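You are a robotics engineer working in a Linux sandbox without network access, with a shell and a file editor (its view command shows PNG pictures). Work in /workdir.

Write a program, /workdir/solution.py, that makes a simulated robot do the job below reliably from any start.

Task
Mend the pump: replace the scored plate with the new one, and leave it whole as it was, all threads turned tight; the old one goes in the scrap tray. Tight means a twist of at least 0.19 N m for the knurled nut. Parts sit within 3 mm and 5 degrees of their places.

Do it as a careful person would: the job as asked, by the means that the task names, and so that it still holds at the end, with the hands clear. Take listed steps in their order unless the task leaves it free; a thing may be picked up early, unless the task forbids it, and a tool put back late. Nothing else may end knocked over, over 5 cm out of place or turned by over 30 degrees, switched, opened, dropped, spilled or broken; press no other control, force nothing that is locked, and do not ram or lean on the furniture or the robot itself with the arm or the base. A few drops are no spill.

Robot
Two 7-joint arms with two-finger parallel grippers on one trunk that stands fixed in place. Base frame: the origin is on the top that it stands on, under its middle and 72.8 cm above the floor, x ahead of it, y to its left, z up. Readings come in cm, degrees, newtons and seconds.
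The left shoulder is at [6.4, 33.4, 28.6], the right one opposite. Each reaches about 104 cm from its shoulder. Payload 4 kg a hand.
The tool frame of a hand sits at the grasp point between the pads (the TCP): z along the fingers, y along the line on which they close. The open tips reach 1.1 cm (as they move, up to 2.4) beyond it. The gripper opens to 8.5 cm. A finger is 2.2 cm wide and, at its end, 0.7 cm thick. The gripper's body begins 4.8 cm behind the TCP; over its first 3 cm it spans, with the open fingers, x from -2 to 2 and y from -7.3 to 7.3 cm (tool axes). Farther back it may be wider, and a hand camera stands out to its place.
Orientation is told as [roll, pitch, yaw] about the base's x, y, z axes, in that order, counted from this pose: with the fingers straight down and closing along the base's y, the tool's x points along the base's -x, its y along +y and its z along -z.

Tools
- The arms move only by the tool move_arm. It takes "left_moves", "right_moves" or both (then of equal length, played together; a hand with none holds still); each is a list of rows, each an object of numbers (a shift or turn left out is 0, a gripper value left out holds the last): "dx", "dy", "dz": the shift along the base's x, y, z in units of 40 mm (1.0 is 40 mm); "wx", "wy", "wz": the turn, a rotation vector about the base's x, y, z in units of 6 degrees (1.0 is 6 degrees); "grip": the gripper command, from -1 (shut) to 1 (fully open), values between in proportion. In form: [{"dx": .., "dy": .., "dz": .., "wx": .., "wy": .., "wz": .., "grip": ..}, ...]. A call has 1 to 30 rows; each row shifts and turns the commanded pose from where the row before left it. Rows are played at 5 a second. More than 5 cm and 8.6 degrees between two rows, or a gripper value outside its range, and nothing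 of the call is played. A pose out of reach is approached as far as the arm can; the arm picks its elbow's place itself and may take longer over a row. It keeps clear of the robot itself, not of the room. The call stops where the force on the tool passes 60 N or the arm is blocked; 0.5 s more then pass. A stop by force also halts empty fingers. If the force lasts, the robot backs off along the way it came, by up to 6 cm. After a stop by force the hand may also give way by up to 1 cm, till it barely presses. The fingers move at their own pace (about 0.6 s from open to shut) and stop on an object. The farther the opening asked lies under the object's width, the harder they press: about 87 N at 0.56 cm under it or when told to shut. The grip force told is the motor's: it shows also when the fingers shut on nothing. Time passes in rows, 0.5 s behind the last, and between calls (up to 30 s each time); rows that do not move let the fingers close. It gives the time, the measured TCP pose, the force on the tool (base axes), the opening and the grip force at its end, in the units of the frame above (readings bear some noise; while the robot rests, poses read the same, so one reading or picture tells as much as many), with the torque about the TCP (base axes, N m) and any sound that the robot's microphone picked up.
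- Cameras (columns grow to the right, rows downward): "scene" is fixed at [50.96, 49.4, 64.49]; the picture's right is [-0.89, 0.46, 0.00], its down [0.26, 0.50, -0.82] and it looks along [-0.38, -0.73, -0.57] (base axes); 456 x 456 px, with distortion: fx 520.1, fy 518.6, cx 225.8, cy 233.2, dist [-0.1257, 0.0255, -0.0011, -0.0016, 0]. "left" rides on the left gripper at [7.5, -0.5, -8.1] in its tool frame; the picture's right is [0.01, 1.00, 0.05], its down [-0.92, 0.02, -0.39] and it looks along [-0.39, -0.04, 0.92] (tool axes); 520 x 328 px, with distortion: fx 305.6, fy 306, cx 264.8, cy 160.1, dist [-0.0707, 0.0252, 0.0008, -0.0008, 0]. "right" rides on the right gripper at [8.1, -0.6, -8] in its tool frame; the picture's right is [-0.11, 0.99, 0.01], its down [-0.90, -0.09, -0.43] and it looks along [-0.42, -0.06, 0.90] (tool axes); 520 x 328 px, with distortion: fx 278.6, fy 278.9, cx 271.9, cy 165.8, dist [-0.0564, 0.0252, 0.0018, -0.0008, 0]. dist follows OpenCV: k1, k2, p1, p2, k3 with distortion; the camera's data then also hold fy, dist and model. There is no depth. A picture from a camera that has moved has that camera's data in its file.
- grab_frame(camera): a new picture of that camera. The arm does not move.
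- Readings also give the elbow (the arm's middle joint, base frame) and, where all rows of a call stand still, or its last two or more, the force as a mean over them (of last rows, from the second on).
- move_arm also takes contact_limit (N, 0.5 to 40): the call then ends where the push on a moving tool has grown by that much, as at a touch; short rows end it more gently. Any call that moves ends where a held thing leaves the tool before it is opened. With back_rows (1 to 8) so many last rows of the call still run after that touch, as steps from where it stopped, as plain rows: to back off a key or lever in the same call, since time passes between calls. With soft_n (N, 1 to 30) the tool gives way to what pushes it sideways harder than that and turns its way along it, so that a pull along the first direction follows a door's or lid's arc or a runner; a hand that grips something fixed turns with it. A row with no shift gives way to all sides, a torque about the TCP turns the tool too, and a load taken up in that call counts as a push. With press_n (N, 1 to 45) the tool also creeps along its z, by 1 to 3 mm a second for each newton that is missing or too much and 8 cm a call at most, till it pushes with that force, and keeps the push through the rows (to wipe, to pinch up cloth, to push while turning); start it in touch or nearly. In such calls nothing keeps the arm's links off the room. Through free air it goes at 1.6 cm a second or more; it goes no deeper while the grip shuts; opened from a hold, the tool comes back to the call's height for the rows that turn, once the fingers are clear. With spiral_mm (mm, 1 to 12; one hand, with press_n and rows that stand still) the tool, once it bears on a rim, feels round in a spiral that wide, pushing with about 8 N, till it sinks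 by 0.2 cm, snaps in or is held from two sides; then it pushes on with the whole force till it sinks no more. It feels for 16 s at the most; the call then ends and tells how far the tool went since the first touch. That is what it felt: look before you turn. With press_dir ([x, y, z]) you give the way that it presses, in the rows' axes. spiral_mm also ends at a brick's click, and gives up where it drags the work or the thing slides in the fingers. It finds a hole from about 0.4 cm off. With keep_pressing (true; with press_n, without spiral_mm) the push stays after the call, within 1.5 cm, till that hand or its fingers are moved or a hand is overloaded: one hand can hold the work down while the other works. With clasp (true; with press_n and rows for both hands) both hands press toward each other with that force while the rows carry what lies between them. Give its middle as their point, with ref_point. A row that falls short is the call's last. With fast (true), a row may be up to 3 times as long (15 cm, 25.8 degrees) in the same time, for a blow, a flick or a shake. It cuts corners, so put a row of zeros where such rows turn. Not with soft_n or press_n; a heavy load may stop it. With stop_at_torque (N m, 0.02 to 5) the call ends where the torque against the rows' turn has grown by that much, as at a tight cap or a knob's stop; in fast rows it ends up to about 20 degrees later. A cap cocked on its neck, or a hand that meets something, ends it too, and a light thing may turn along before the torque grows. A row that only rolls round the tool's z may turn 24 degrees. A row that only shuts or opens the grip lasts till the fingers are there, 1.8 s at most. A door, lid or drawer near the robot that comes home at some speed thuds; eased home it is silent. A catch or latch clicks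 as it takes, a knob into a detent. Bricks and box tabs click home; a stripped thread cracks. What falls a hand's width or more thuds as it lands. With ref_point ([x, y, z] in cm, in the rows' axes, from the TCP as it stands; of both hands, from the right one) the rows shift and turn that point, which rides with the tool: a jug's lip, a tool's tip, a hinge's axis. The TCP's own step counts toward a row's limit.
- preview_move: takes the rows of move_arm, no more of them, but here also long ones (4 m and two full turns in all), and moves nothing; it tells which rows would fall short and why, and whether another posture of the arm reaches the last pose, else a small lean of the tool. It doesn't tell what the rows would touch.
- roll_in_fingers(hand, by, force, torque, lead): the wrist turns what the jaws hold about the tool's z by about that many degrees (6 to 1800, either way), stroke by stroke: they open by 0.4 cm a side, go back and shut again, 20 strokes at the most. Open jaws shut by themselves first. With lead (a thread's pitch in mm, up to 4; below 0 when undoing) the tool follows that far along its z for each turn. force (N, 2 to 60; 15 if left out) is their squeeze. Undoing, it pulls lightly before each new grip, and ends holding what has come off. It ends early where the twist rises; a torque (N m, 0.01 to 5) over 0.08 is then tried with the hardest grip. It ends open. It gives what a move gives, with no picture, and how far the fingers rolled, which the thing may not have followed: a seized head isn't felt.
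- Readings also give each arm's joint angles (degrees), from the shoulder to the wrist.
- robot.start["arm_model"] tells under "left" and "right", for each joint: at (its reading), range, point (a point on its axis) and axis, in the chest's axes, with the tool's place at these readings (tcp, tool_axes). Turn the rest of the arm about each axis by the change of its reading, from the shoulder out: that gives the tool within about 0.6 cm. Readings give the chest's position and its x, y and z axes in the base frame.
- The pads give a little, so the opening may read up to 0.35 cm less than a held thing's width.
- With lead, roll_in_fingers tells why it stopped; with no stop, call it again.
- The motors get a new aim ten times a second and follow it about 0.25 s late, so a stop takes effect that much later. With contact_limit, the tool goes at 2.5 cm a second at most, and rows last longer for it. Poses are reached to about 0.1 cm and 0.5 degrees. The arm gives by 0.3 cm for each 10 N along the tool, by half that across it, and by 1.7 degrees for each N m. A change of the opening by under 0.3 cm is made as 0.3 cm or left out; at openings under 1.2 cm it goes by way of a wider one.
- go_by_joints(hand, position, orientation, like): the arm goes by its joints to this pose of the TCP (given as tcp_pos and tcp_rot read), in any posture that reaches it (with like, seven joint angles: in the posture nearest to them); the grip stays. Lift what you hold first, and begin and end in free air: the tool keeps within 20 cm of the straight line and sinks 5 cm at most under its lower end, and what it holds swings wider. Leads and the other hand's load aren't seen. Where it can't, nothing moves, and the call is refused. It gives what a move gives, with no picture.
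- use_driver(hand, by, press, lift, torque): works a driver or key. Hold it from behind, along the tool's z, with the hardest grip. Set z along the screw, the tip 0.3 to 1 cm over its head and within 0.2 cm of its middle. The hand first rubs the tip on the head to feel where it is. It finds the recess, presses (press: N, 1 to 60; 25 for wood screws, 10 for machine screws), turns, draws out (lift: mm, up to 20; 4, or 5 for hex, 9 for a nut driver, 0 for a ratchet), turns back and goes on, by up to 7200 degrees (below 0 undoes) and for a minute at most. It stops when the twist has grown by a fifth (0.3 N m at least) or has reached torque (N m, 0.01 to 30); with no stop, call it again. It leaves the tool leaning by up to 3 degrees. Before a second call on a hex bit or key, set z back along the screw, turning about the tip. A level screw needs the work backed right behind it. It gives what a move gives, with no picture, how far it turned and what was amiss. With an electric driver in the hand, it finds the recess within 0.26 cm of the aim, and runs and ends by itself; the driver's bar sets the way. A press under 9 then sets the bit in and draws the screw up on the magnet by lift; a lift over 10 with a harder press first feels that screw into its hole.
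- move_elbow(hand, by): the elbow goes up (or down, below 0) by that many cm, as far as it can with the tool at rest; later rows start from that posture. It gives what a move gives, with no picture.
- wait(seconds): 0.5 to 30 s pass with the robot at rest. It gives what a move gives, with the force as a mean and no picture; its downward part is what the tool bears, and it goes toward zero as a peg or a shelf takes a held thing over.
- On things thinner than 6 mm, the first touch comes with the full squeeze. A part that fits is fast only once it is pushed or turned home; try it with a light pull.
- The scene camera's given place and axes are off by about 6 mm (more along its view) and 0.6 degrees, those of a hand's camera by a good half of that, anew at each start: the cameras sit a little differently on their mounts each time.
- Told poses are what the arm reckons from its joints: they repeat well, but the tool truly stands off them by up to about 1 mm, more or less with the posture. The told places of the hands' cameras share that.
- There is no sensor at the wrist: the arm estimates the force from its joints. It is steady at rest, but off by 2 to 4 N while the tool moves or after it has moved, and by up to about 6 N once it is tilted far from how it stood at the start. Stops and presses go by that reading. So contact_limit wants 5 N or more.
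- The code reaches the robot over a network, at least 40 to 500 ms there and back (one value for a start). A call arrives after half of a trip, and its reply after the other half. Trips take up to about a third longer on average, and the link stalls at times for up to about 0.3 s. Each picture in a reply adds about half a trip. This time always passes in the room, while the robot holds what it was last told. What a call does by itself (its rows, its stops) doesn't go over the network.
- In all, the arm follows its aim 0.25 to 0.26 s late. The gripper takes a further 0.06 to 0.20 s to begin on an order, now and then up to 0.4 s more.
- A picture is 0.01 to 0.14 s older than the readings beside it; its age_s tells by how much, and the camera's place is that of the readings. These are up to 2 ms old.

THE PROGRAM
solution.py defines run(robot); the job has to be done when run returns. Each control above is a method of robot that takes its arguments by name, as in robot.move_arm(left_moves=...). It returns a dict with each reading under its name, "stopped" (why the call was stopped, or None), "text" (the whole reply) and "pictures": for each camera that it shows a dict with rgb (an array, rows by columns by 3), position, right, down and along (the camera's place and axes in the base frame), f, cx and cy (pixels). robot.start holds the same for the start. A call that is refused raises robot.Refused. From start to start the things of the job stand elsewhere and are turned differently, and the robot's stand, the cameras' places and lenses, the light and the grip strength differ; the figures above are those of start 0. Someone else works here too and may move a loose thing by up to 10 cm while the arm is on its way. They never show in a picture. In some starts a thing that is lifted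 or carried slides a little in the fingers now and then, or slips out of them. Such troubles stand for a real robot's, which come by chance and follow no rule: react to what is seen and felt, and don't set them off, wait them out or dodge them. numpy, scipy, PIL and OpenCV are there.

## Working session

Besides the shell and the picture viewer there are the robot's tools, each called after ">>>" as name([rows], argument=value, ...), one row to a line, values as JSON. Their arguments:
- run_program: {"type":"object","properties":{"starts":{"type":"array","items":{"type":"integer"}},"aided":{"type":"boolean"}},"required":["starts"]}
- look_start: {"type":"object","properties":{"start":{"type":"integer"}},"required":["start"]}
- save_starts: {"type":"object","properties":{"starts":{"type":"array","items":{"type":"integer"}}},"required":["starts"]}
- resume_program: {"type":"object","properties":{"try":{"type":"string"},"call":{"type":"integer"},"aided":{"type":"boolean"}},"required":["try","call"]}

Start 0 reads:
time: 0.0
left_tcp_pos: [45.67, -4.88, 36.62]
left_tcp_rot: [0.0, 0.1, 0.0]
left_ft_force: [0.2, -0.1, 0.0]
left_moment: [0.01, 0.03, 0.0]
left_grip_width: 8.52
left_gripper_force: 0.0
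left_joint angles: [45.4, 34.2, 4.4, 48.1, -2.6, 97.8, 137.9]
left_elbow: [23.01, 16.5, 63.31]
right_tcp_pos: [40.99, -47.85, 30.02]
right_tcp_rot: [0.0, -0.1, 0.0]
right_ft_force: [-0.1, -0.1, 0.3]
right_moment: [0.05, -0.04, 0.0]
right_grip_width: 8.52
right_gripper_force: 0.0
right_joint angles: [17.3, 13.4, 50.9, 97.0, -10.8, 74.6, -144.2]
right_elbow: [16.0, -30.71, 69.4]
chest position: [0.0, 0.0, 28.59]
chest axes: [[1.0, 0.0, 0.0], [0.0, 1.0, 0.0], [0.0, 0.0, 1.0]]
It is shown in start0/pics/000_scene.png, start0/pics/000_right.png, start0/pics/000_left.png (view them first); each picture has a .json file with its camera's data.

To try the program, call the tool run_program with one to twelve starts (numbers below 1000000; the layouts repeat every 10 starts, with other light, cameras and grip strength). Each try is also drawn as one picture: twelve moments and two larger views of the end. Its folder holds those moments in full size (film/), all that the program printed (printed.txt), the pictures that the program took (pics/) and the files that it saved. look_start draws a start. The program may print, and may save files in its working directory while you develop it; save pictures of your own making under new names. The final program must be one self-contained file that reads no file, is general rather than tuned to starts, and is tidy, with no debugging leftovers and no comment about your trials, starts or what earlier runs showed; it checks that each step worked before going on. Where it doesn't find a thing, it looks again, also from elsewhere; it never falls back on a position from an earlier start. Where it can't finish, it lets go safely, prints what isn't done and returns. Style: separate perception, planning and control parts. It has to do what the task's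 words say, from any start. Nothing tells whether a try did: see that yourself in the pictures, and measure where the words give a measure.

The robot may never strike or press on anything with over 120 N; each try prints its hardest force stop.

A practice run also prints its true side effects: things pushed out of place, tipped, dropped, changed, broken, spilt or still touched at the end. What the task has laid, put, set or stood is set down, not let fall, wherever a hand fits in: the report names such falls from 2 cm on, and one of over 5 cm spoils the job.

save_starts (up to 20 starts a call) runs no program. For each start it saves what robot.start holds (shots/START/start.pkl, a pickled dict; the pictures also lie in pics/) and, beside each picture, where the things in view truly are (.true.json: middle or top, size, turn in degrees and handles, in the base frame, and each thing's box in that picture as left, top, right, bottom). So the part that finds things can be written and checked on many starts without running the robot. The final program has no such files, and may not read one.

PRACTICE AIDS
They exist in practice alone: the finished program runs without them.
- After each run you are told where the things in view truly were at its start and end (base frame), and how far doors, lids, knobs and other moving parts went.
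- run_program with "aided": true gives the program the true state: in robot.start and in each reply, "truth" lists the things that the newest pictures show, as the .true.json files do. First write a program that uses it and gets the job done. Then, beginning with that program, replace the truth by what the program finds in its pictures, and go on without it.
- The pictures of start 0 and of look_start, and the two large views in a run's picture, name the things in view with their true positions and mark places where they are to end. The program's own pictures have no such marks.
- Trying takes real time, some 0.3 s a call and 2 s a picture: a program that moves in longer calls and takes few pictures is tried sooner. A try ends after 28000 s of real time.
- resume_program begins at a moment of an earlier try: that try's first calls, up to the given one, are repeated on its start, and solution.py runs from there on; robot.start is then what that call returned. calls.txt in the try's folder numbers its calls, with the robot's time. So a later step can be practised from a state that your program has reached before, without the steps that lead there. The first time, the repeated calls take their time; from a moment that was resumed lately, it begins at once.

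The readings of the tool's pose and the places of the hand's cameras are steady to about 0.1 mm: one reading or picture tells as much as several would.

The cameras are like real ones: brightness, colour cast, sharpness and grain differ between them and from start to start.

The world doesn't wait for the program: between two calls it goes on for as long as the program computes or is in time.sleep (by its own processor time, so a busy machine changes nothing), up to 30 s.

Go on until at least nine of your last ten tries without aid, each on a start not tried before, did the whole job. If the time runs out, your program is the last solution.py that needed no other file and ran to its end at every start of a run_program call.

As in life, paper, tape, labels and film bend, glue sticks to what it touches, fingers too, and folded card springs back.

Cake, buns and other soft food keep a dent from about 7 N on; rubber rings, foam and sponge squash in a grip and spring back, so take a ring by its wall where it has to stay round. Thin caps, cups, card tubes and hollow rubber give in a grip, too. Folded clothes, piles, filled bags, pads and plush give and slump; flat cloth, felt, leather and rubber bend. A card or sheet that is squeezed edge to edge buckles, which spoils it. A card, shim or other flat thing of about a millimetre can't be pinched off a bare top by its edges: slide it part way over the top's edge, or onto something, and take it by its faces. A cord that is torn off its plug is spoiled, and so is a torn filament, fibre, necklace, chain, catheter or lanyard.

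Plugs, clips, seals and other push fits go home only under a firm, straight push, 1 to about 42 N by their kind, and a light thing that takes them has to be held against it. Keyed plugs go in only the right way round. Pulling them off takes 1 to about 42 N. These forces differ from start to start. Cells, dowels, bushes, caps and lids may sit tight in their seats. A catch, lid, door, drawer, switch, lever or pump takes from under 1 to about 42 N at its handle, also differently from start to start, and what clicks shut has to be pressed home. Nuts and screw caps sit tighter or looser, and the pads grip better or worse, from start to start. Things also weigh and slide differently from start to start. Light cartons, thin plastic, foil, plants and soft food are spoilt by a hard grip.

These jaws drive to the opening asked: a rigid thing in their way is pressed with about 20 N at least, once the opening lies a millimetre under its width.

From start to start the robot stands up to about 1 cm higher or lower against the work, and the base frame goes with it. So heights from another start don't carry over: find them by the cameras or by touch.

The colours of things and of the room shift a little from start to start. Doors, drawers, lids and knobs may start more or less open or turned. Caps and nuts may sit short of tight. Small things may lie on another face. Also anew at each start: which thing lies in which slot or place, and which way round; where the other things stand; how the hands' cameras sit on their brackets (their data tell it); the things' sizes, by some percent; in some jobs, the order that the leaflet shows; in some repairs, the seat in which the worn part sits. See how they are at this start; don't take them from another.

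```bash
cd /workdir; ls -laR . | head -50; for f in start0/pics/*.json; do echo $f; cat $f; echo; done; nproc; free -g; python3 -c "import cv2,scipy,numpy;print(cv2.__version__,scipy.__version__,numpy.__version__)"
```

```text
.:
total 16
drwxr-xr-x  4 agent agent 4096 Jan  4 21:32 .
drwxr-xr-x 22 root  root  4096 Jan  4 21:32 ..
drwxr-xr-x  2 agent agent 4096 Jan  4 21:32 pics
drwxr-xr-x  3 agent agent 4096 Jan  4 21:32 start0

./pics:
total 8
drwxr-xr-x 2 agent agent 4096 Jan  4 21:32 .
drwxr-xr-x 4 agent agent 4096 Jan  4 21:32 ..

./start0:
total 12
drwxr-xr-x 3 agent agent 4096 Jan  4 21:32 .
drwxr-xr-x 4 agent agent 4096 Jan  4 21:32 ..
drwxr-xr-x 2 agent agent 4096 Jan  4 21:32 pics

./start0/pics:
total 708
drwxr-xr-x 2 agent agent   4096 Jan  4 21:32 .
drwxr-xr-x 3 agent agent   4096 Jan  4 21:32 ..
-rw-r--r-- 1 agent agent    276 Jan  1  1970 000_left.json
-rw-r--r-- 1 agent agent 166110 Jan  1  1970 000_left.png
-rw-r--r-- 1 agent agent    275 Jan  1  1970 000_right.json
-rw-r--r-- 1 agent agent 219676 Jan  1  1970 000_right.png
-rw-r--r-- 1 agent agent    273 Jan  1  1970 000_scene.json
-rw-r--r-- 1 agent agent 314594 Jan  1  1970 000_scene.png
start0/pics/000_left.json
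{"position": [38.14, -5.37, 44.77], "right": [-0.0065, 0.9988, -0.0482], "down": [0.9202, 0.0249, 0.3907], "along": [0.3914, -0.0418, -0.9193], "f": 305.6, "cx": 264.8, "cy": 160.1, "fy": 306.0, "dist": [-0.0707, 0.0252, 0.0008, -0.0008, 0], "model": "radial", "age_s": 0.042}
start0/pics/000_right.json
{"position": [33.01, -48.44, 38.1], "right": [0.1086, 0.9941, -0.0108], "down": [0.899, -0.0935, 0.4279], "along": [0.4244, -0.0561, -0.9038], "f": 278.6, "cx": 271.9, "cy": 165.8, "fy": 278.9, "dist": [-0.0564, 0.0252, 0.0018, -0.0008, 0], "model": "radial", "age_s": 0.023}
start0/pics/000_scene.json
{"position": [50.96, 49.4, 64.49], "right": [-0.8862, 0.4633, 0.0], "down": [0.2635, 0.5039, -0.8226], "along": [-0.3811, -0.729, -0.5686], "f": 520.1, "cx": 225.8, "cy": 233.2, "fy": 518.6, "dist": [-0.1257, 0.0255, -0.0011, -0.0016, 0], "model": "radial", "age_s": 0.024}
2
               total        used        free      shared  buff/cache   available
Mem:               3           0           3           0           0           3
Swap:              0           0           0
4.12.0 1.16.1 2.3.5
```

View /workdir/start0/pics/000_scene.png

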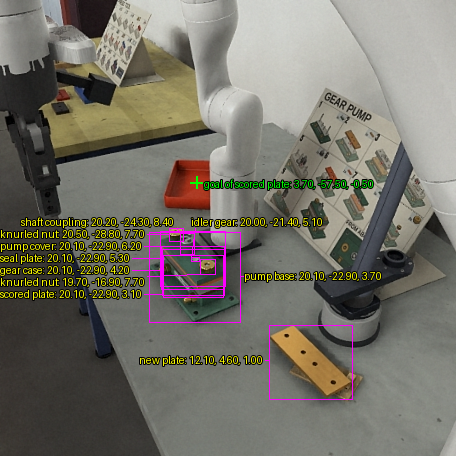

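View /workdir/start0/pics/000_right.png

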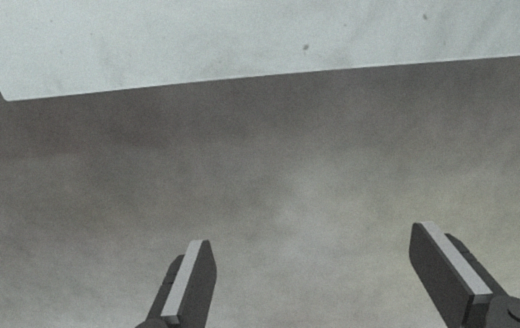

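View /workdir/start0/pics/000_left.png

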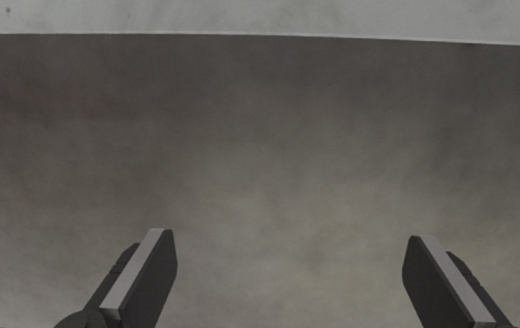

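>>> save_starts(starts=[0,1,2,3,4,5,6,7,8,9,10,11,12,13,14,15,16,17,18,19])

```text
shots/0: start.pkl, pics/000_scene.true.json, pics/000_right.true.json, pics/000_left.true.json
shots/1: start.pkl, pics/000_scene.true.json, pics/000_right.true.json, pics/000_left.true.json
shots/2: start.pkl, pics/000_scene.true.json, pics/000_right.true.json, pics/000_left.true.json
start 3: the simulator could not run this start; take another
shots/4: start.pkl, pics/000_scene.true.json, pics/000_right.true.json, pics/000_left.true.json
shots/5: start.pkl, pics/000_scene.true.json, pics/000_right.true.json, pics/000_left.true.json
shots/6: start.pkl, pics/000_scene.true.json, pics/000_right.true.json, pics/000_left.true.json
shots/7: start.pkl, pics/000_scene.true.json, pics/000_right.true.json, pics/000_left.true.json
shots/8: start.pkl, pics/000_scene.true.json, pics/000_right.true.json, pics/000_left.true.json
shots/9: start.pkl, pics/000_scene.true.json, pics/000_right.true.json, pics/000_left.true.json
shots/10: start.pkl, pics/000_scene.true.json, pics/000_right.true.json, pics/000_left.true.json
shots/11: start.pkl, pics/000_scene.true.json, pics/000_right.true.json, pics/000_left.true.json
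shots/12: start.pkl, pics/000_scene.true.json, pics/000_right.true.json, pics/000_left.true.json
shots/13: start.pkl, pics/000_scene.true.json, pics/000_right.true.json, pics/000_left.true.json
shots/14: start.pkl, pics/000_scene.true.json, pics/000_right.true.json, pics/000_left.true.json
shots/15: start.pkl, pics/000_scene.true.json, pics/000_right.true.json, pics/000_left.true.json
shots/16: start.pkl, pics/000_scene.true.json, pics/000_right.true.json, pics/000_left.true.json
shots/17: start.pkl, pics/000_scene.true.json, pics/000_right.true.json, pics/000_left.true.json
shots/18: start.pkl, pics/000_scene.true.json, pics/000_right.true.json, pics/000_left.true.json
shots/19: start.pkl, pics/000_scene.true.json, pics/000_right.true.json, pics/000_left.true.json
```

```bash
cd /workdir; ls -R shots/0; cat shots/0/pics/000_scene.true.json; echo; python3 -c "
import pickle
d=pickle.load(open('shots/0/start.pkl','rb'))
for k,v in d.items():
    if k=='pictures':
        for c,p in v.items(): print(c,{a:(b if a!='rgb' else b.shape) for a,b in p.items()})
    else: print(k,repr(v))
"
```

```text
shots/0:
pics
start.pkl

shots/0/pics:
000_left.json
000_left.png
000_left.true.json
000_right.json
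000_right.png
000_right.true.json
000_scene.json
000_scene.png
000_scene.true.json
{"time_s": 0.0, "things": [{"name": "new plate", "centre": [12.1, 4.6, 1.0], "size": [14.7, 4.9, 0.7], "yaw": 94.0, "tilt": 0, "foot_top_z": [0.7, 1.4], "box": [269, 325, 352, 399]}, {"name": "gear case", "centre": [20.1, -22.9, 4.2], "size": [14.7, 5.2, 1.6], "yaw": 94.0, "tilt": 0, "foot_top_z": [3.4, 5.0], "box": [162, 249, 224, 295]}, {"name": "idler gear", "centre": [20.0, -21.4, 5.1], "size": [3.5, 3.4, 3.3], "yaw": 112.0, "tilt": 0, "foot_top_z": [3.4, 6.7], "box": [191, 257, 199, 261]}, {"name": "seal plate", "centre": [20.1, -22.9, 5.3], "size": [14.7, 5.5, 0.6], "yaw": 94.0, "tilt": 0, "foot_top_z": [5.0, 5.6], "box": [161, 246, 224, 289]}, {"name": "pump cover", "centre": [20.1, -22.9, 6.2], "size": [14.7, 5.8, 1.2], "yaw": 94.0, "tilt": 0, "foot_top_z": [5.6, 6.8], "box": [160, 231, 225, 286]}, {"name": "shaft coupling", "centre": [20.2, -24.3, 8.4], "size": [2.6, 2.6, 3.3], "yaw": 94.0, "tilt": 0, "foot_top_z": [6.8, 10.1], "box": [180, 233, 194, 254]}, {"name": "knurled nut", "centre": [20.5, -28.8, 7.7], "size": [2.8, 2.8, 1.6], "yaw": 158.0, "tilt": 0, "foot_top_z": [6.9, 8.5], "box": [169, 228, 183, 241]}, {"name": "knurled nut", "centre": [19.7, -16.9, 7.7], "size": [2.8, 2.8, 1.6], "yaw": -59.0, "tilt": 0, "foot_top_z": [6.9, 8.4], "box": [200, 259, 215, 274]}, {"name": "scored plate", "centre": [20.1, -22.9, 3.1], "size": [14.7, 4.9, 0.7], "yaw": 94.0, "tilt": 0, "foot_top_z": [2.7, 3.4], "box": [163, 255, 223, 297]}, {"name": "scrap tray", "top": [3.7, -57.5, -0.5], "size": [19.4, 11.6], "yaw": 59.0}, {"name": "pump base", "centre": [20.1, -22.9, 3.7], "size": [18.9, 9.9, 9.0], "yaw": 94.0, "tilt": 0, "foot_top_z": [-0.8, 8.2], "box": [149, 232, 240, 322]}]}
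stopped None
text 'time: 0.0\nleft_tcp_pos: [45.67, -4.88, 36.62]\nleft_tcp_rot: [0.0, 0.1, 0.0]\nleft_ft_force: [0.2, -0.1, 0.0]\nleft_moment: [0.01, 0.03, 0.0]\nleft_grip_width: 8.52\nleft_gripper_force: 0.0\nleft_joint angles: [45.4, 34.2, 4.4, 48.1, -2.6, 97.8, 137.9]\nleft_elbow: [23.01, 16.5, 63.31]\nright_tcp_pos: [40.99, -47.85, 30.02]\nright_tcp_rot: [0.0, -0.1, 0.0]\nright_ft_force: [-0.1, -0.1, 0.3]\nright_moment: [0.05, -0.04, 0.0]\nright_grip_width: 8.52\nright_gripper_force: 0.0\nright_joint angles: [17.3, 13.4, 50.9, 97.0, -10.8, 74.6, -144.2]\nright_elbow: [16.0, -30.71, 69.4]\nchest position: [0.0, 0.0, 28.59]\nchest axes: [[1.0, 0.0, 0.0], [0.0, 1.0, 0.0], [0.0, 0.0, 1.0]]'
time 0.0
left_tcp_pos [45.67, -4.88, 36.62]
left_tcp_rot [0.0, 0.1, 0.0]
left_ft_force [0.2, -0.1, 0.0]
left_moment [0.01, 0.03, 0.0]
left_grip_width 8.52
left_gripper_force 0.0
left_joint angles [45.4, 34.2, 4.4, 48.1, -2.6, 97.8, 137.9]
left_elbow [23.01, 16.5, 63.31]
right_tcp_pos [40.99, -47.85, 30.02]
right_tcp_rot [0.0, -0.1, 0.0]
right_ft_force [-0.1, -0.1, 0.3]
right_moment [0.05, -0.04, 0.0]
right_grip_width 8.52
right_gripper_force 0.0
right_joint angles [17.3, 13.4, 50.9, 97.0, -10.8, 74.6, -144.2]
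right_elbow [16.0, -30.71, 69.4]
chest position [0.0, 0.0, 28.59]
chest axes [[1.0, 0.0, 0.0], [0.0, 1.0, 0.0], [0.0, 0.0, 1.0]]
scene {'position': array([50.96, 49.4 , 64.49]), 'right': array([-0.8862,  0.4633,  0.    ]), 'down': array([ 0.2635,  0.5039, -0.8226]), 'along': array([-0.3811, -0.729 , -0.5686]), 'f': 520.1, 'cx': 225.8, 'cy': 233.2, 'fy': 518.6, 'dist': array([-0.1257,  0.0255, -0.0011, -0.0016,  0.    ]), 'model': 'radial', 'age_s': 0.024, 'rgb': (456, 456, 3)}
right {'position': array([ 33.01, -48.44,  38.1 ]), 'right': array([ 0.1086,  0.9941, -0.0108]), 'down': array([ 0.899 , -0.0935,  0.4279]), 'along': array([ 0.4244, -0.0561, -0.9038]), 'f': 278.6, 'cx': 271.9, 'cy': 165.8, 'fy': 278.9, 'dist': array([-0.0564,  0.0252,  0.0018, -0.0008,  0.    ]), 'model': 'radial', 'age_s': 0.023, 'rgb': (328, 520, 3)}
left {'position': array([38.14, -5.37, 44.77]), 'right': array([-0.0065,  0.9988, -0.0482]), 'down': array([0.9202, 0.0249, 0.3907]), 'along': array([ 0.3914, -0.0418, -0.9193]), 'f': 305.6, 'cx': 264.8, 'cy': 160.1, 'fy': 306.0, 'dist': array([-0.0707,  0.0252,  0.0008, -0.0008,  0.    ]), 'model': 'radial', 'age_s': 0.042, 'rgb': (328, 520, 3)}
arm_model {'left': {'at': [45.38, 34.22, 4.4, 48.09, -2.55, 97.84, 137.88], 'range': [[-175.0, 175.0], [-126.0, 126.0], [-175.0, 175.0], [2.0, 145.0], [-175.0, 175.0], [-117.0, 117.0], [-175.0, 175.0]], 'point': [[6.0, 33.0, -12.83], [6.38, 33.38, 0.0], [15.15, 25.4, 17.4], [23.03, 16.51, 34.77], [37.94, 2.19, 37.55], [45.72, -4.86, 38.98], [45.68, -4.87, 22.24]], 'axis': [[0.0, 0.0, -1.0], [0.7118, 0.7023, 0.0], [0.395, -0.4003, 0.8269], [0.6652, 0.7454, 0.0431], [0.7354, -0.6641, 0.1349], [0.6703, 0.7421, -0.001], [-0.0017, 0.0002, -1.0]], 'slides': [False, False, False, False, False, False, False], 'tcp':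 [45.65, -4.86, 8.03], 'tool_axes': [[-1.0, -0.0005, 0.0017], [-0.0005, 1.0, 0.0002], [-0.0017, 0.0002, -1.0]]}, 'right': {'at': [17.26, 13.41, 50.94, 97.04, -10.84, 74.65, -144.23], 'range': [[-175.0, 175.0], [-126.0, 126.0], [-175.0, 175.0], [2.0, 145.0], [-175.0, 175.0], [-117.0, 117.0], [-175.0, 175.0]], 'point': [[6.0, -33.0, -12.83], [6.16, -33.51, 0.0], [11.01, -32.67, 20.47], [16.01, -30.7, 40.82], [32.66, -41.93, 35.2], [40.96, -47.89, 32.4], [40.99, -47.86, 15.65]], 'axis': [[0.0, 0.0, 1.0], [-0.2967, 0.955, 0.0], [-0.2215, -0.0688, -0.9727], [0.5344, 0.8258, -0.1801], [-0.7824, 0.5639, 0.2642], [0.585, 0.8111, 0.0014], [-0.0013, -0.0008, 1.0]], 'slides': [False, False, False, False, False, False, False], 'tcp': [41.0, -47.85, 1.45], 'tool_axes': [[-1.0, 0.0006, -0.0013], [0.0006, 1.0, 0.0008], [0.0013, 0.0008, -1.0]]}}
```

```bash
cd /workdir; mkdir -p dev; python3 -c "
import cv2,numpy as np,os
ims=[]
for s in range(20):
    f=f'shots/{s}/pics/000_scene.png'
    if not os.path.exists(f): continue
    im=cv2.imread(f); im=cv2.resize(im,(456,456)); cv2.putText(im,str(s),(5,25),0,1,(0,255,255),2); ims.append(im)
ims.append(ims[0]*0)
cv2.imwrite('dev/m1.png',np.vstack([np.hstack(ims[i:i+3]) for i in (0,3,6)]))
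cv2.imwrite('dev/m2.png',np.vstack([np.hstack(ims[i:i+3]) for i in (9,12,15)]))
"
```

```text
(no output)
```

View /workdir/dev/m1.png

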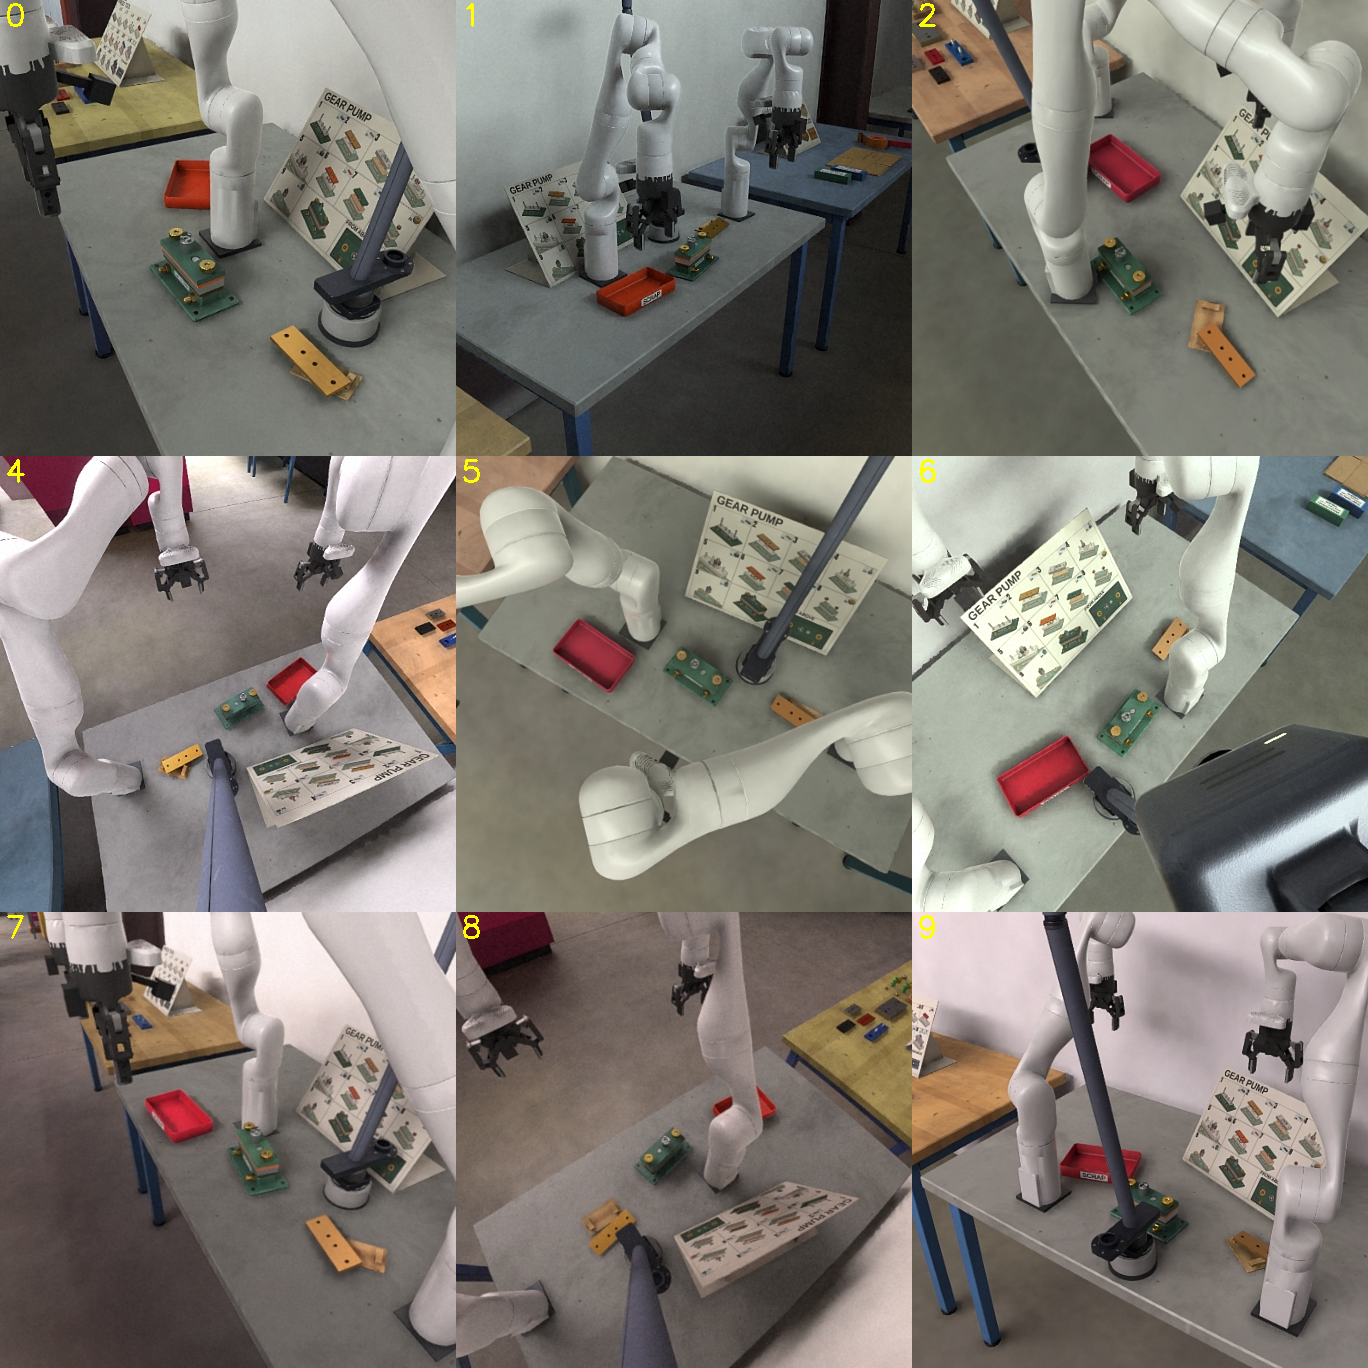

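View /workdir/dev/m2.png

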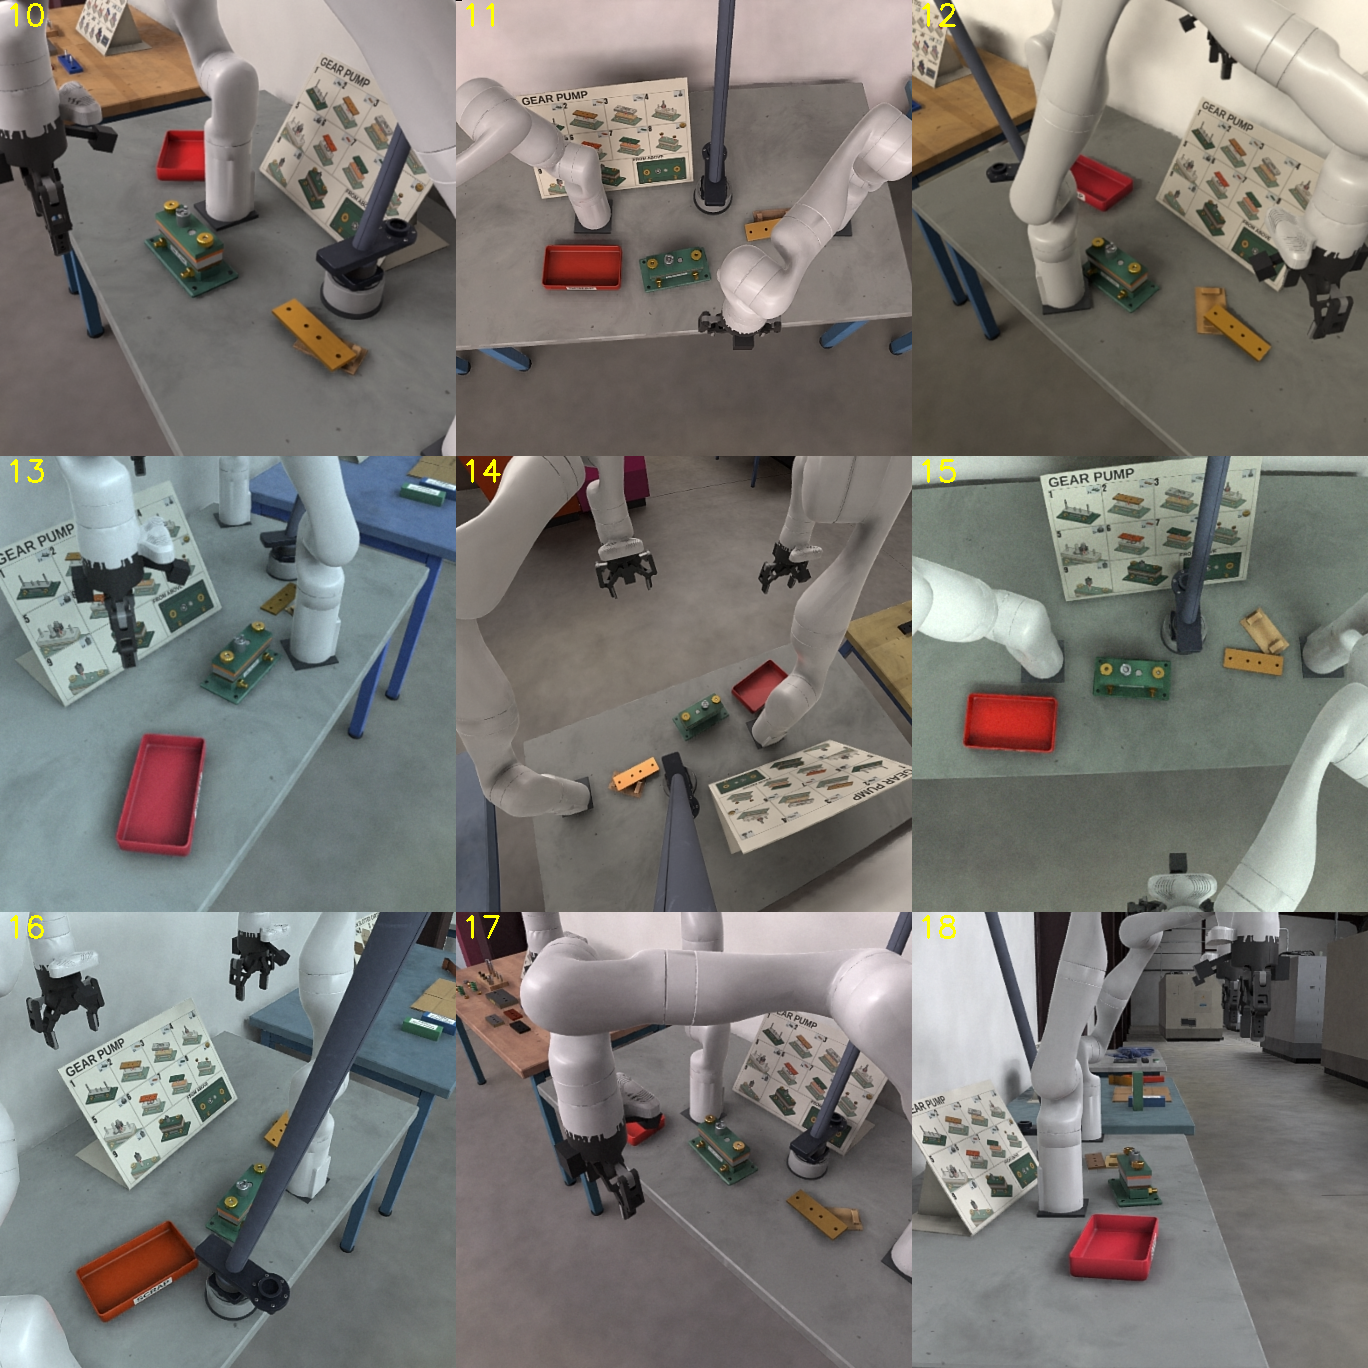

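```bash
cd /workdir; python3 -c "
import json,os,pickle
for s in range(20):
    f=f'shots/{s}/pics/000_scene.true.json'
    if not os.path.exists(f): continue
    d=pickle.load(open(f'shots/{s}/start.pkl','rb'))
    print('==',s,d['left_tcp_pos'],d['left_tcp_rot'],d['right_tcp_pos'],d['right_tcp_rot'],d['arm_model']['left']['point'][0],d['arm_model']['right']['point'][0],d['chest position'],d['pictures']['scene']['position'],d['pictures']['scene']['rgb'].shape,d['pictures']['left']['rgb'].shape,d['pictures']['left']['f'],d['pictures']['right']['f'])
    seen={}
    for c in ('scene','left','right'):
        for t in json.load(open(f'shots/{s}/pics/000_{c}.true.json'))['things']:
            seen[(t['name'],str(t.get('centre',t.get('top'))))]=t
    for t in seen.values():
        if t['name'] in ('new plate','pump base','scrap tray') or t['name'] not in 'gear case,idler gear,seal plate,pump cover,shaft coupling,knurled nut,scored plate':
            print('  ',t['name'],t.get('centre',t.get('top')),t['size'],t['yaw'],t.get('tilt'),t.get('foot_top_z'))
"
```

```text
== 0 [45.67, -4.88, 36.62] [0.0, 0.1, 0.0] [40.99, -47.85, 30.02] [0.0, -0.1, 0.0] [6.0, 33.0, -12.83] [6.0, -33.0, -12.83] [0.0, 0.0, 28.59] [50.96 49.4  64.49] (456, 456, 3) (328, 520, 3) 305.6 278.6
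   new plate [12.1, 4.6, 1.0] [14.7, 4.9, 0.7] 94.0 0 [0.7, 1.4]
   scrap tray [3.7, -57.5, -0.5] [19.4, 11.6] 59.0 None None
   pump base [20.1, -22.9, 3.7] [18.9, 9.9, 9.0] 94.0 0 [-0.8, 8.2]
== 1 [45.9, -2.99, 36.3] [0.0, 0.0, 0.0] [43.91, -50.23, 28.79] [0.0, -0.1, -0.1] [6.0, 33.0, -12.83] [6.0, -33.0, -12.83] [-0.02, 0.02, 28.58] [ 120.16 -129.64   77.88] (456, 456, 3) (328, 520, 3) 333.8 311.7
   new plate [9.9, 15.9, 0.5] [14.0, 4.6, 0.7] 101.0 21 [-0.8, 1.9]
   scrap tray [22.1, -34.8, -0.4] [19.8, 10.8] 90.0 None None
   scrap tray [22.1, -34.8, 1.0] [20.4, 11.4, 3.7] 90.0 0 [-0.8, 2.9]
   pump base [21.8, -10.3, 3.5] [17.9, 9.4, 8.6] 102.0 0 [-0.8, 7.8]
== 2 [45.24, -8.03, 30.94] [0.0, 0.0, 0.0] [40.42, -44.47, 30.35] [0.0, -0.1, 0.1] [6.0, 33.0, -12.83] [6.0, -33.0, -12.83] [-0.01, 0.0, 28.59] [ 22.21 -84.02  87.69] (456, 456, 3) (328, 520, 3) 299.0 347.3
   new plate [39.8, -49.7, 0.9] [13.7, 4.5, 0.6] -53.0 9 [-0.6, 2.3]
   scrap tray [14.6, 4.2, -0.2] [22.0, 11.9] -48.0 None None
   pump leaflet [50.2, -18.2, 12.4] [41.1, 18.9, 26.0] -60.0 0 [-0.6, 25.4]
   plate rest [36.6, -42.9, 0.2] [11.8, 6.4, 1.6] -102.0 0 [-0.6, 1.0]
   pump base [18.0, -31.3, 3.6] [17.5, 9.2, 8.4] -52.0 0 [-0.6, 7.8]
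== 4 [45.63, -6.01, 36.75] [-0.1, -0.2, 0.0] [40.72, -47.65, 32.66] [0.0, 0.0, 0.2] [6.0, 33.0, -12.83] [6.0, -33.0, -12.83] [-0.01, -0.01, 28.58] [-9.95 -2.15 79.94] (456, 456, 3) (328, 520, 3) 312.2 327.3
   new plate [7.0, 12.3, 0.9] [14.2, 4.7, 0.7] 101.0 9 [-0.5, 2.3]
   scrap tray [22.3, -39.4, -0.1] [20.2, 11.4] 109.0 None None
   scrap tray [22.3, -39.4, 1.2] [20.8, 12.0, 3.5] 109.0 0 [-0.5, 3.0]
== 5 [45.72, -4.89, 36.53] [0.0, 0.1, -0.1] [49.15, -51.93, 32.68] [0.0, 0.0, 0.0] [6.0, 33.0, -12.83] [6.0, -33.0, -12.83] [-0.0, 0.01, 28.56] [ 40.39  -1.94 109.74] (456, 456, 3) (328, 520, 3) 352.1 297.5
   new plate [7.3, 16.0, 1.4] [13.8, 4.6, 0.7] 85.0 0 [1.1, 1.8]
   scrap tray [20.9, -40.1, 0.0] [19.8, 11.6] 86.0 None None
   scrap tray [20.9, -40.1, 1.3] [20.3, 12.2, 3.2] 86.0 0 [-0.4, 2.9]
== 6 [45.82, -3.98, 37.15] [0.0, 0.0, 0.0] [38.0, -52.73, 30.72] [0.0, 0.0, -0.1] [6.0, 33.0, -12.83] [6.0, -33.0, -12.83] [0.02, -0.0, 28.55] [ -8.06   2.99 101.26] (456, 456, 3) (328, 520, 3) 311.1 257.4
   new plate [20.2, -44.6, 1.7] [14.1, 4.7, 0.7] -81.0 24 [0.5, 3.0]
   scrap tray [17.1, 8.7, 0.3] [20.9, 11.2] -103.0 None None
   pump leaflet [47.5, -25.4, 13.9] [44.2, 20.3, 27.9] -85.0 0 [0.0, 27.9]
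   plate rest [19.4, -47.7, 0.8] [10.3, 5.6, 1.6] -140.0 0 [0.0, 1.6]
== 7 [45.44, -6.85, 38.81] [0.0, 0.1, 0.0] [46.24, -47.91, 36.05] [0.0, -0.1, 0.0] [6.0, 33.0, -12.83] [6.0, -33.0, -12.83] [-0.0, -0.01, 28.59] [52.75 49.58 64.19] (456, 456, 3) (328, 520, 3) 298.3 330.2
   new plate [12.8, 11.4, 1.5] [14.6, 4.8, 0.7] 81.0 12 [-0.2, 3.1]
   scrap tray [25.4, -47.1, 0.2] [21.7, 11.8] 96.0 None None
   scrap tray [25.4, -47.1, 1.6] [22.3, 12.4, 3.6] 96.0 0 [-0.2, 3.4]
== 8 [45.95, -1.04, 37.42] [0.0, 0.0, 0.0] [47.4, -53.73, 28.02] [0.0, 0.0, 0.0] [6.0, 33.0, -12.83] [6.0, -33.0, -12.83] [0.0, 0.0, 28.6] [-10.73  -4.02  80.11] (456, 456, 3) (328, 520, 3) 330.3 287.6
   new plate [10.7, 3.9, 0.0] [14.6, 4.8, 0.7] 99.0 4 [-0.6, 0.6]
   scrap tray [18.8, -56.5, 1.3] [19.8, 12.9, 3.7] 83.0 0 [-0.6, 3.1]
== 9 [48.68, 46.23, 30.63] [0.0, 0.0, 0.0] [45.11, -8.67, 30.31] [0.0, 0.0, 0.1] [6.0, 33.0, -12.83] [6.0, -33.0, -12.83] [-0.02, 0.01, 28.57] [-71.49 -53.41  85.04] (456, 456, 3) (328, 520, 3) 314.6 318.4
   new plate [18.4, -22.6, 0.7] [13.8, 4.6, 0.7] -95.0 13 [-0.9, 2.3]
   scrap tray [24.6, 28.8, -0.5] [19.5, 11.7] -69.0 None None
   pump leaflet [44.0, -9.0, 11.8] [40.0, 18.3, 25.2] -107.0 0 [-0.9, 24.4]
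   scrap tray [24.6, 28.8, 0.9] [20.0, 12.3, 3.5] -69.0 0 [-0.9, 2.6]
   plate rest [17.4, -19.6, -0.2] [11.5, 6.3, 1.4] -126.0 0 [-0.9, 0.5]
== 10 [45.2, -8.37, 25.56] [0.0, 0.1, 0.1] [45.52, -54.85, 31.32] [0.0, 0.0, 0.1] [6.0, 33.0, -12.83] [6.0, -33.0, -12.83] [-0.01, 0.02, 28.58] [52.71 48.73 65.22] (456, 456, 3) (328, 520, 3) 327.9 286.5
   new plate [12.1, 4.7, 1.0] [14.7, 4.9, 0.7] 94.0 0 [0.7, 1.4]
   scrap tray [3.8, -57.4, -0.5] [19.4, 11.6] 59.0 None None
   pump base [20.1, -22.8, 3.7] [18.9, 9.9, 9.0] 94.0 0 [-0.8, 8.2]
== 11 [45.93, 2.38, 36.27] [0.0, 0.0, 0.0] [43.18, -58.96, 34.91] [0.0, 0.0, 0.0] [6.0, 33.0, -12.83] [6.0, -33.0, -12.83] [0.01, 0.0, 28.57] [ 68.24  -7.67 137.08] (456, 456, 3) (328, 520, 3) 272.7 267.2
   new plate [9.9, 15.8, 0.5] [14.0, 4.6, 0.7] 101.0 21 [-0.8, 1.9]
   scrap tray [22.1, -34.8, -0.4] [19.8, 10.8] 90.0 None None
   pump base [21.8, -10.3, 3.5] [17.9, 9.4, 8.6] 102.0 0 [-0.8, 7.8]
== 12 [45.73, -4.65, 36.36] [0.0, 0.0, 0.0] [41.91, -62.57, 26.02] [-0.1, -0.1, 0.0] [6.0, 33.0, -12.83] [6.0, -33.0, -12.83] [0.0, 0.0, 28.58] [ 13.07 -96.39  77.97] (456, 456, 3) (328, 520, 3) 294.9 332.9
   new plate [39.8, -49.8, 0.9] [13.7, 4.5, 0.6] -53.0 9 [-0.6, 2.3]
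   scrap tray [14.6, 4.2, -0.2] [22.0, 11.9] -48.0 None None
   pump leaflet [50.2, -18.2, 12.4] [41.1, 18.9, 26.0] -60.0 0 [-0.6, 25.4]
   plate rest [36.7, -42.9, 0.2] [11.8, 6.4, 1.6] -102.0 0 [-0.6, 1.0]
== 13 [45.13, 53.1, 27.29] [0.0, 0.0, 0.0] [37.15, 5.48, 35.05] [0.0, 0.2, 0.0] [6.0, 33.0, -12.83] [6.0, -33.0, -12.83] [0.0, 0.01, 28.59] [ 44.54 108.74  72.04] (456, 456, 3) (328, 520, 3) 264.4 281.3
   new plate [5.3, 12.8, 0.0] [14.0, 4.6, 0.7] -142.0 0 [-0.3, 0.4]
   scrap tray [43.4, 62.0, 0.1] [20.7, 10.8] -110.0 None None
   scrap tray [43.4, 62.0, 1.4] [21.3, 11.3, 3.4] -110.0 0 [-0.3, 3.1]
   pump leaflet [46.0, 16.5, 13.9] [45.0, 20.6, 28.4] -148.0 0 [-0.3, 28.1]
   pump base [22.5, 35.7, 4.0] [17.9, 9.4, 8.6] -139.0 0 [-0.3, 8.3]
== 14 [45.84, -3.39, 36.77] [0.0, 0.0, 0.0] [40.46, -47.11, 29.89] [0.0, 0.1, 0.0] [6.0, 33.0, -12.83] [6.0, -33.0, -12.83] [-0.01, 0.01, 28.58] [-9.84 -2.18 80.03] (456, 456, 3) (328, 520, 3) 311.4 334.3
   new plate [7.0, 12.3, 0.9] [14.2, 4.7, 0.7] 101.0 9 [-0.5, 2.3]
   scrap tray [22.3, -39.4, -0.1] [20.2, 11.4] 109.0 None None
   scrap tray [22.3, -39.4, 1.2] [20.8, 12.0, 3.5] 109.0 0 [-0.5, 3.0]
== 15 [53.93, -6.76, 28.49] [0.0, 0.0, 0.0] [39.81, -58.02, 35.08] [0.0, 0.0, 0.0] [6.0, 33.0, -12.83] [6.0, -33.0, -12.83] [0.0, 0.01, 28.58] [ 33.45 -13.6  109.46] (456, 456, 3) (328, 520, 3) 341.4 300.4
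   new plate [7.5, 16.3, 0.3] [13.8, 4.6, 0.7] 80.0 3 [-0.4, 0.9]
   scrap tray [20.9, -40.1, 0.0] [19.8, 11.6] 86.0 None None
   scrap tray [20.9, -40.1, 1.3] [20.3, 12.2, 3.2] 86.0 0 [-0.4, 2.9]
== 16 [45.6, -5.76, 37.18] [-0.1, 0.0, -0.1] [36.94, -50.71, 33.69] [-0.1, 0.0, 0.0] [6.0, 33.0, -12.83] [6.0, -33.0, -12.83] [-0.0, 0.01, 28.58] [-26.77  32.58  77.91] (456, 456, 3) (328, 520, 3) 294.4 298.9
   new plate [20.2, -44.6, 1.7] [14.1, 4.7, 0.7] -81.0 24 [0.5, 3.0]
   scrap tray [17.1, 8.7, 0.3] [20.9, 11.2] -103.0 None None
   pump leaflet [47.5, -25.4, 13.9] [44.2, 20.3, 27.9] -85.0 0 [0.0, 27.9]
== 17 [54.2, -4.09, 29.95] [0.0, -0.1, 0.0] [36.49, -49.91, 36.11] [0.0, -0.1, 0.1] [6.0, 33.0, -12.83] [6.0, -33.0, -12.83] [0.0, -0.0, 28.56] [70.24 30.36 75.65] (456, 456, 3) (328, 520, 3) 284.7 309.4
   new plate [12.8, 11.4, 1.5] [14.6, 4.8, 0.7] 81.0 12 [-0.2, 3.1]
   scrap tray [25.4, -47.1, 0.2] [21.7, 11.8] 96.0 None None
   scrap tray [25.4, -47.1, 1.6] [22.3, 12.4, 3.6] 96.0 0 [-0.2, 3.4]
== 18 [45.62, -5.59, 38.67] [0.0, 0.1, 0.0] [41.05, -56.33, 38.17] [0.0, 0.0, 0.1] [6.0, 33.0, -12.83] [6.0, -33.0, -12.83] [-0.02, -0.01, 28.57] [  22.13 -149.5    42.74] (456, 456, 3) (328, 520, 3) 340.3 293.7
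   new plate [10.6, 3.9, 0.0] [14.6, 4.8, 0.7] 99.0 4 [-0.6, 0.6]
   scrap tray [18.8, -56.5, -0.2] [19.2, 12.3] 83.0 None None
   scrap tray [18.8, -56.5, 1.3] [19.8, 12.9, 3.7] 83.0 0 [-0.6, 3.1]
== 19 [37.99, 25.97, 31.18] [0.0, -0.1, 0.1] [45.43, -7.06, 26.11] [0.0, 0.0, 0.0] [6.0, 33.0, -12.83] [6.0, -33.0, -12.83] [0.02, 0.0, 28.58] [-23.31 -27.41  86.56] (456, 456, 3) (328, 520, 3) 285.5 285.6
   new plate [18.4, -22.6, 0.7] [13.8, 4.6, 0.7] -95.0 13 [-0.9, 2.3]
   scrap tray [24.6, 28.8, -0.5] [19.5, 11.7] -69.0 None None
   pump leaflet [44.0, -8.9, 11.8] [40.0, 18.3, 25.2] -107.0 0 [-0.9, 24.4]
   scrap tray [24.6, 28.8, 0.9] [20.0, 12.3, 3.5] -69.0 0 [-0.9, 2.6]
   plate rest [17.4, -19.6, -0.2] [11.5, 6.3, 1.4] -126.0 0 [-0.9, 0.5]
   pump base [14.2, 5.7, 3.4] [17.7, 9.3, 8.5] -94.0 0 [-0.9, 7.6]
```

>>> look_start(start=15)

```text
time: 0.0
left_tcp_pos: [53.93, -6.76, 28.49]
left_tcp_rot: [0.0, 0.0, 0.0]
left_ft_force: [0.0, 0.0, 0.1]
left_moment: [0.0, 0.0, 0.0]
left_grip_width: 8.51
left_gripper_force: 0.1
left_joint angles: [40.9, 47.1, 4.2, 38.7, -3.1, 94.2, 141.8]
left_elbow: [29.71, 13.21, 57.2]
right_tcp_pos: [39.81, -58.02, 35.08]
right_tcp_rot: [0.0, 0.0, 0.0]
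right_ft_force: [0.2, 0.1, -0.1]
right_moment: [-0.03, 0.04, 0.0]
right_grip_width: 8.51
right_gripper_force: 0.1
right_joint angles: [-21.1, 15.0, 21.2, 81.6, -5.4, 84.4, -137.8]
right_elbow: [16.21, -37.52, 69.2]
chest position: [0.0, 0.01, 28.58]
chest axes: [[1.0, 0.0, 0.0], [0.0, 1.0, 0.0], [0.0, 0.0, 1.0]]
pictures: runs/002_start15/pics/000_scene.png, runs/002_start15/pics/000_right.png, runs/002_start15/pics/000_left.png
```

```bash
cd /workdir; python3 -c "
import cv2,numpy as np,pickle
def crop(s,x0,y0,x1,y1,k):
    d=pickle.load(open(f'shots/{s}/start.pkl','rb'))
    im=d['pictures']['scene']['rgb'][y0:y1,x0:x1,::-1]
    return cv2.resize(im,(k,k),interpolation=cv2.INTER_CUBIC)
a=crop(15,120,0,390,270,800); b=crop(0,135,210,255,330,800)
cv2.imwrite('dev/a.png',np.hstack([a,b]))
"
```

```text
(no output)
```

View /workdir/dev/a.png

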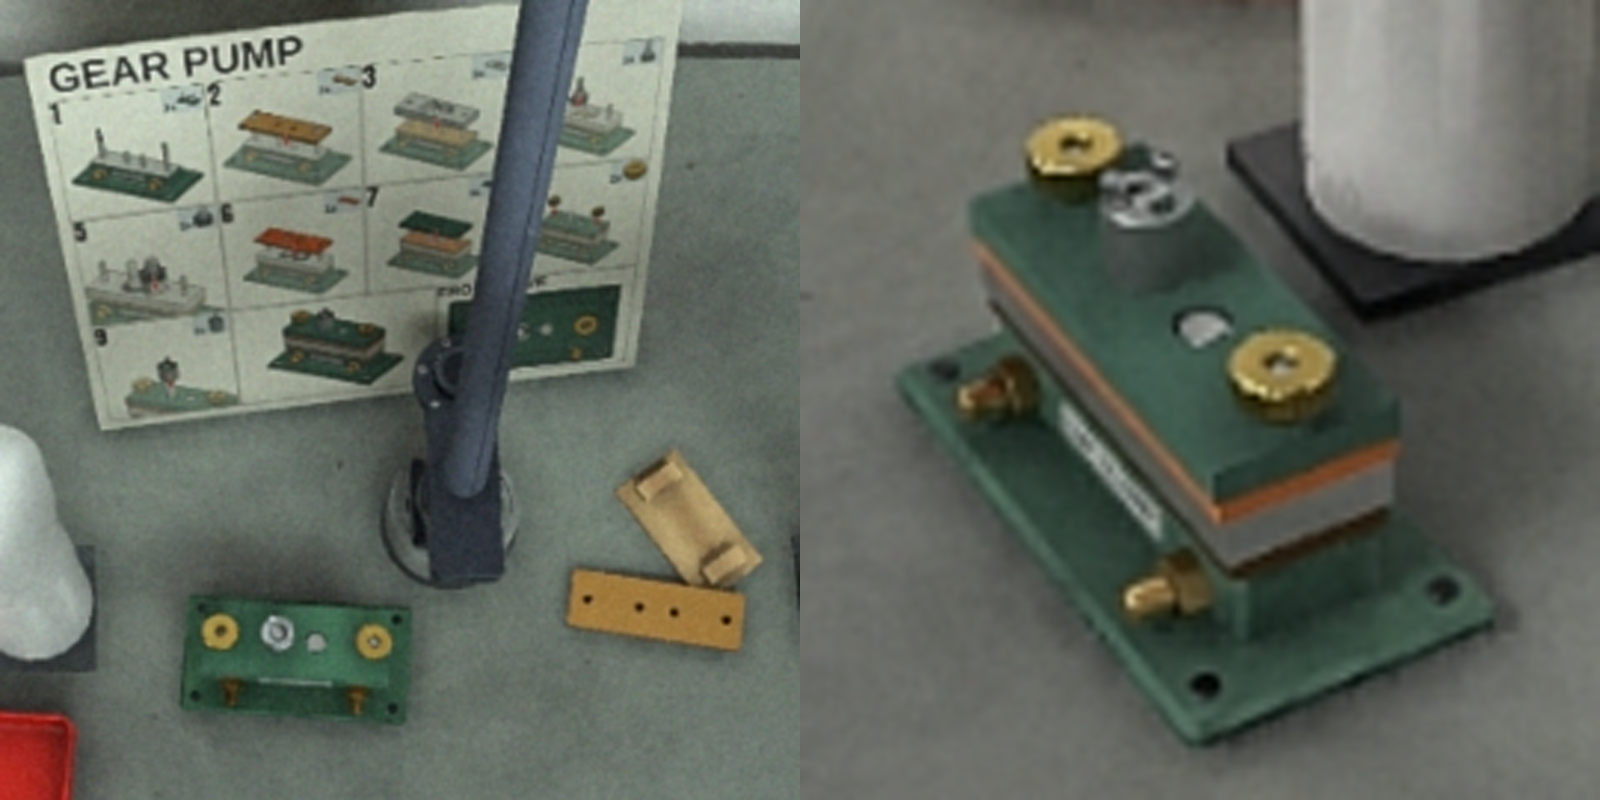

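```bash
cd /workdir; cat > solution.py <<'EOF'
import numpy as np, os, time, pickle, sys
from scipy.spatial.transform import Rotation as Rot
R0=np.diag([-1.,1,-1])
def Rof(rpy): return Rot.from_euler('xyz',rpy,degrees=True).as_matrix()@R0
def run(robot):
    print(os.getcwd(), os.listdir('.'), sys.version, os.path.exists('/workdir/dev'))
    print([a for a in dir(robot) if not a.startswith('_')])
    st=[robot.start]
    def go(h,p,rpy,grip=None,**kw):
        r=st[0]; p0=np.array(r[h+'_tcp_pos']); Ra=Rof(r[h+'_tcp_rot'])
        d=np.array(p)-p0; w=Rot.from_matrix(Rof(rpy)@Ra.T).as_rotvec(degrees=True)
        n=int(max(1,np.ceil(np.linalg.norm(d)/3),np.ceil(np.linalg.norm(w)/8)))
        row=dict(dx=d[0]/n/4,dy=d[1]/n/4,dz=d[2]/n/4,wx=w[0]/n/6,wy=w[1]/n/6,wz=w[2]/n/6)
        if grip is not None: row['grip']=grip
        t=time.time()
        r=robot.move_arm(**{h+'_moves':[row]*n},**kw); st[0]=r
        print('go',p,rpy,'->',r[h+'_tcp_pos'],r[h+'_tcp_rot'],r['stopped'],r['time'],list(r['pictures']),round(time.time()-t,2))
        return r
    shots=[]
    def shot(c):
        t=time.time()
        r=robot.grab_frame(camera=c); shots.append({k:v for k,v in r.items()}); print('shot',round(time.time()-t,2),list(r.keys()))
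    r=go('left',[24,-22.9,25],[0,0,0]); print(r['text']); print(r.get('truth'))
    shot('left')
    go('left',[24,-22.9,14],[0,0,0]); shot('left')
    go('left',[28,-22.9,12],[0,0,0]); shot('left')
    go('left',[20,-22.9,14],[0,0,-86]); shot('left')
    print(robot.preview_move(left_moves=[dict(dx=-4,dy=-8)])['text'])
    print(robot.preview_move(right_moves=[dict(dx=-5,dy=6,dz=-3)]))
    go('left',[20,-20,14],[0,0,-170]); shot('left')
    go('left',[24,-22.9,14],[0,-25,-176]); shot('left')
    go('left',[14,-16,26],[0,-35,-176]); shot('left')
    shot('scene')
    print(st[0]['text'])
    pickle.dump(shots,open('shots.pkl','wb'))
EOF
```

```text
(no output)
```

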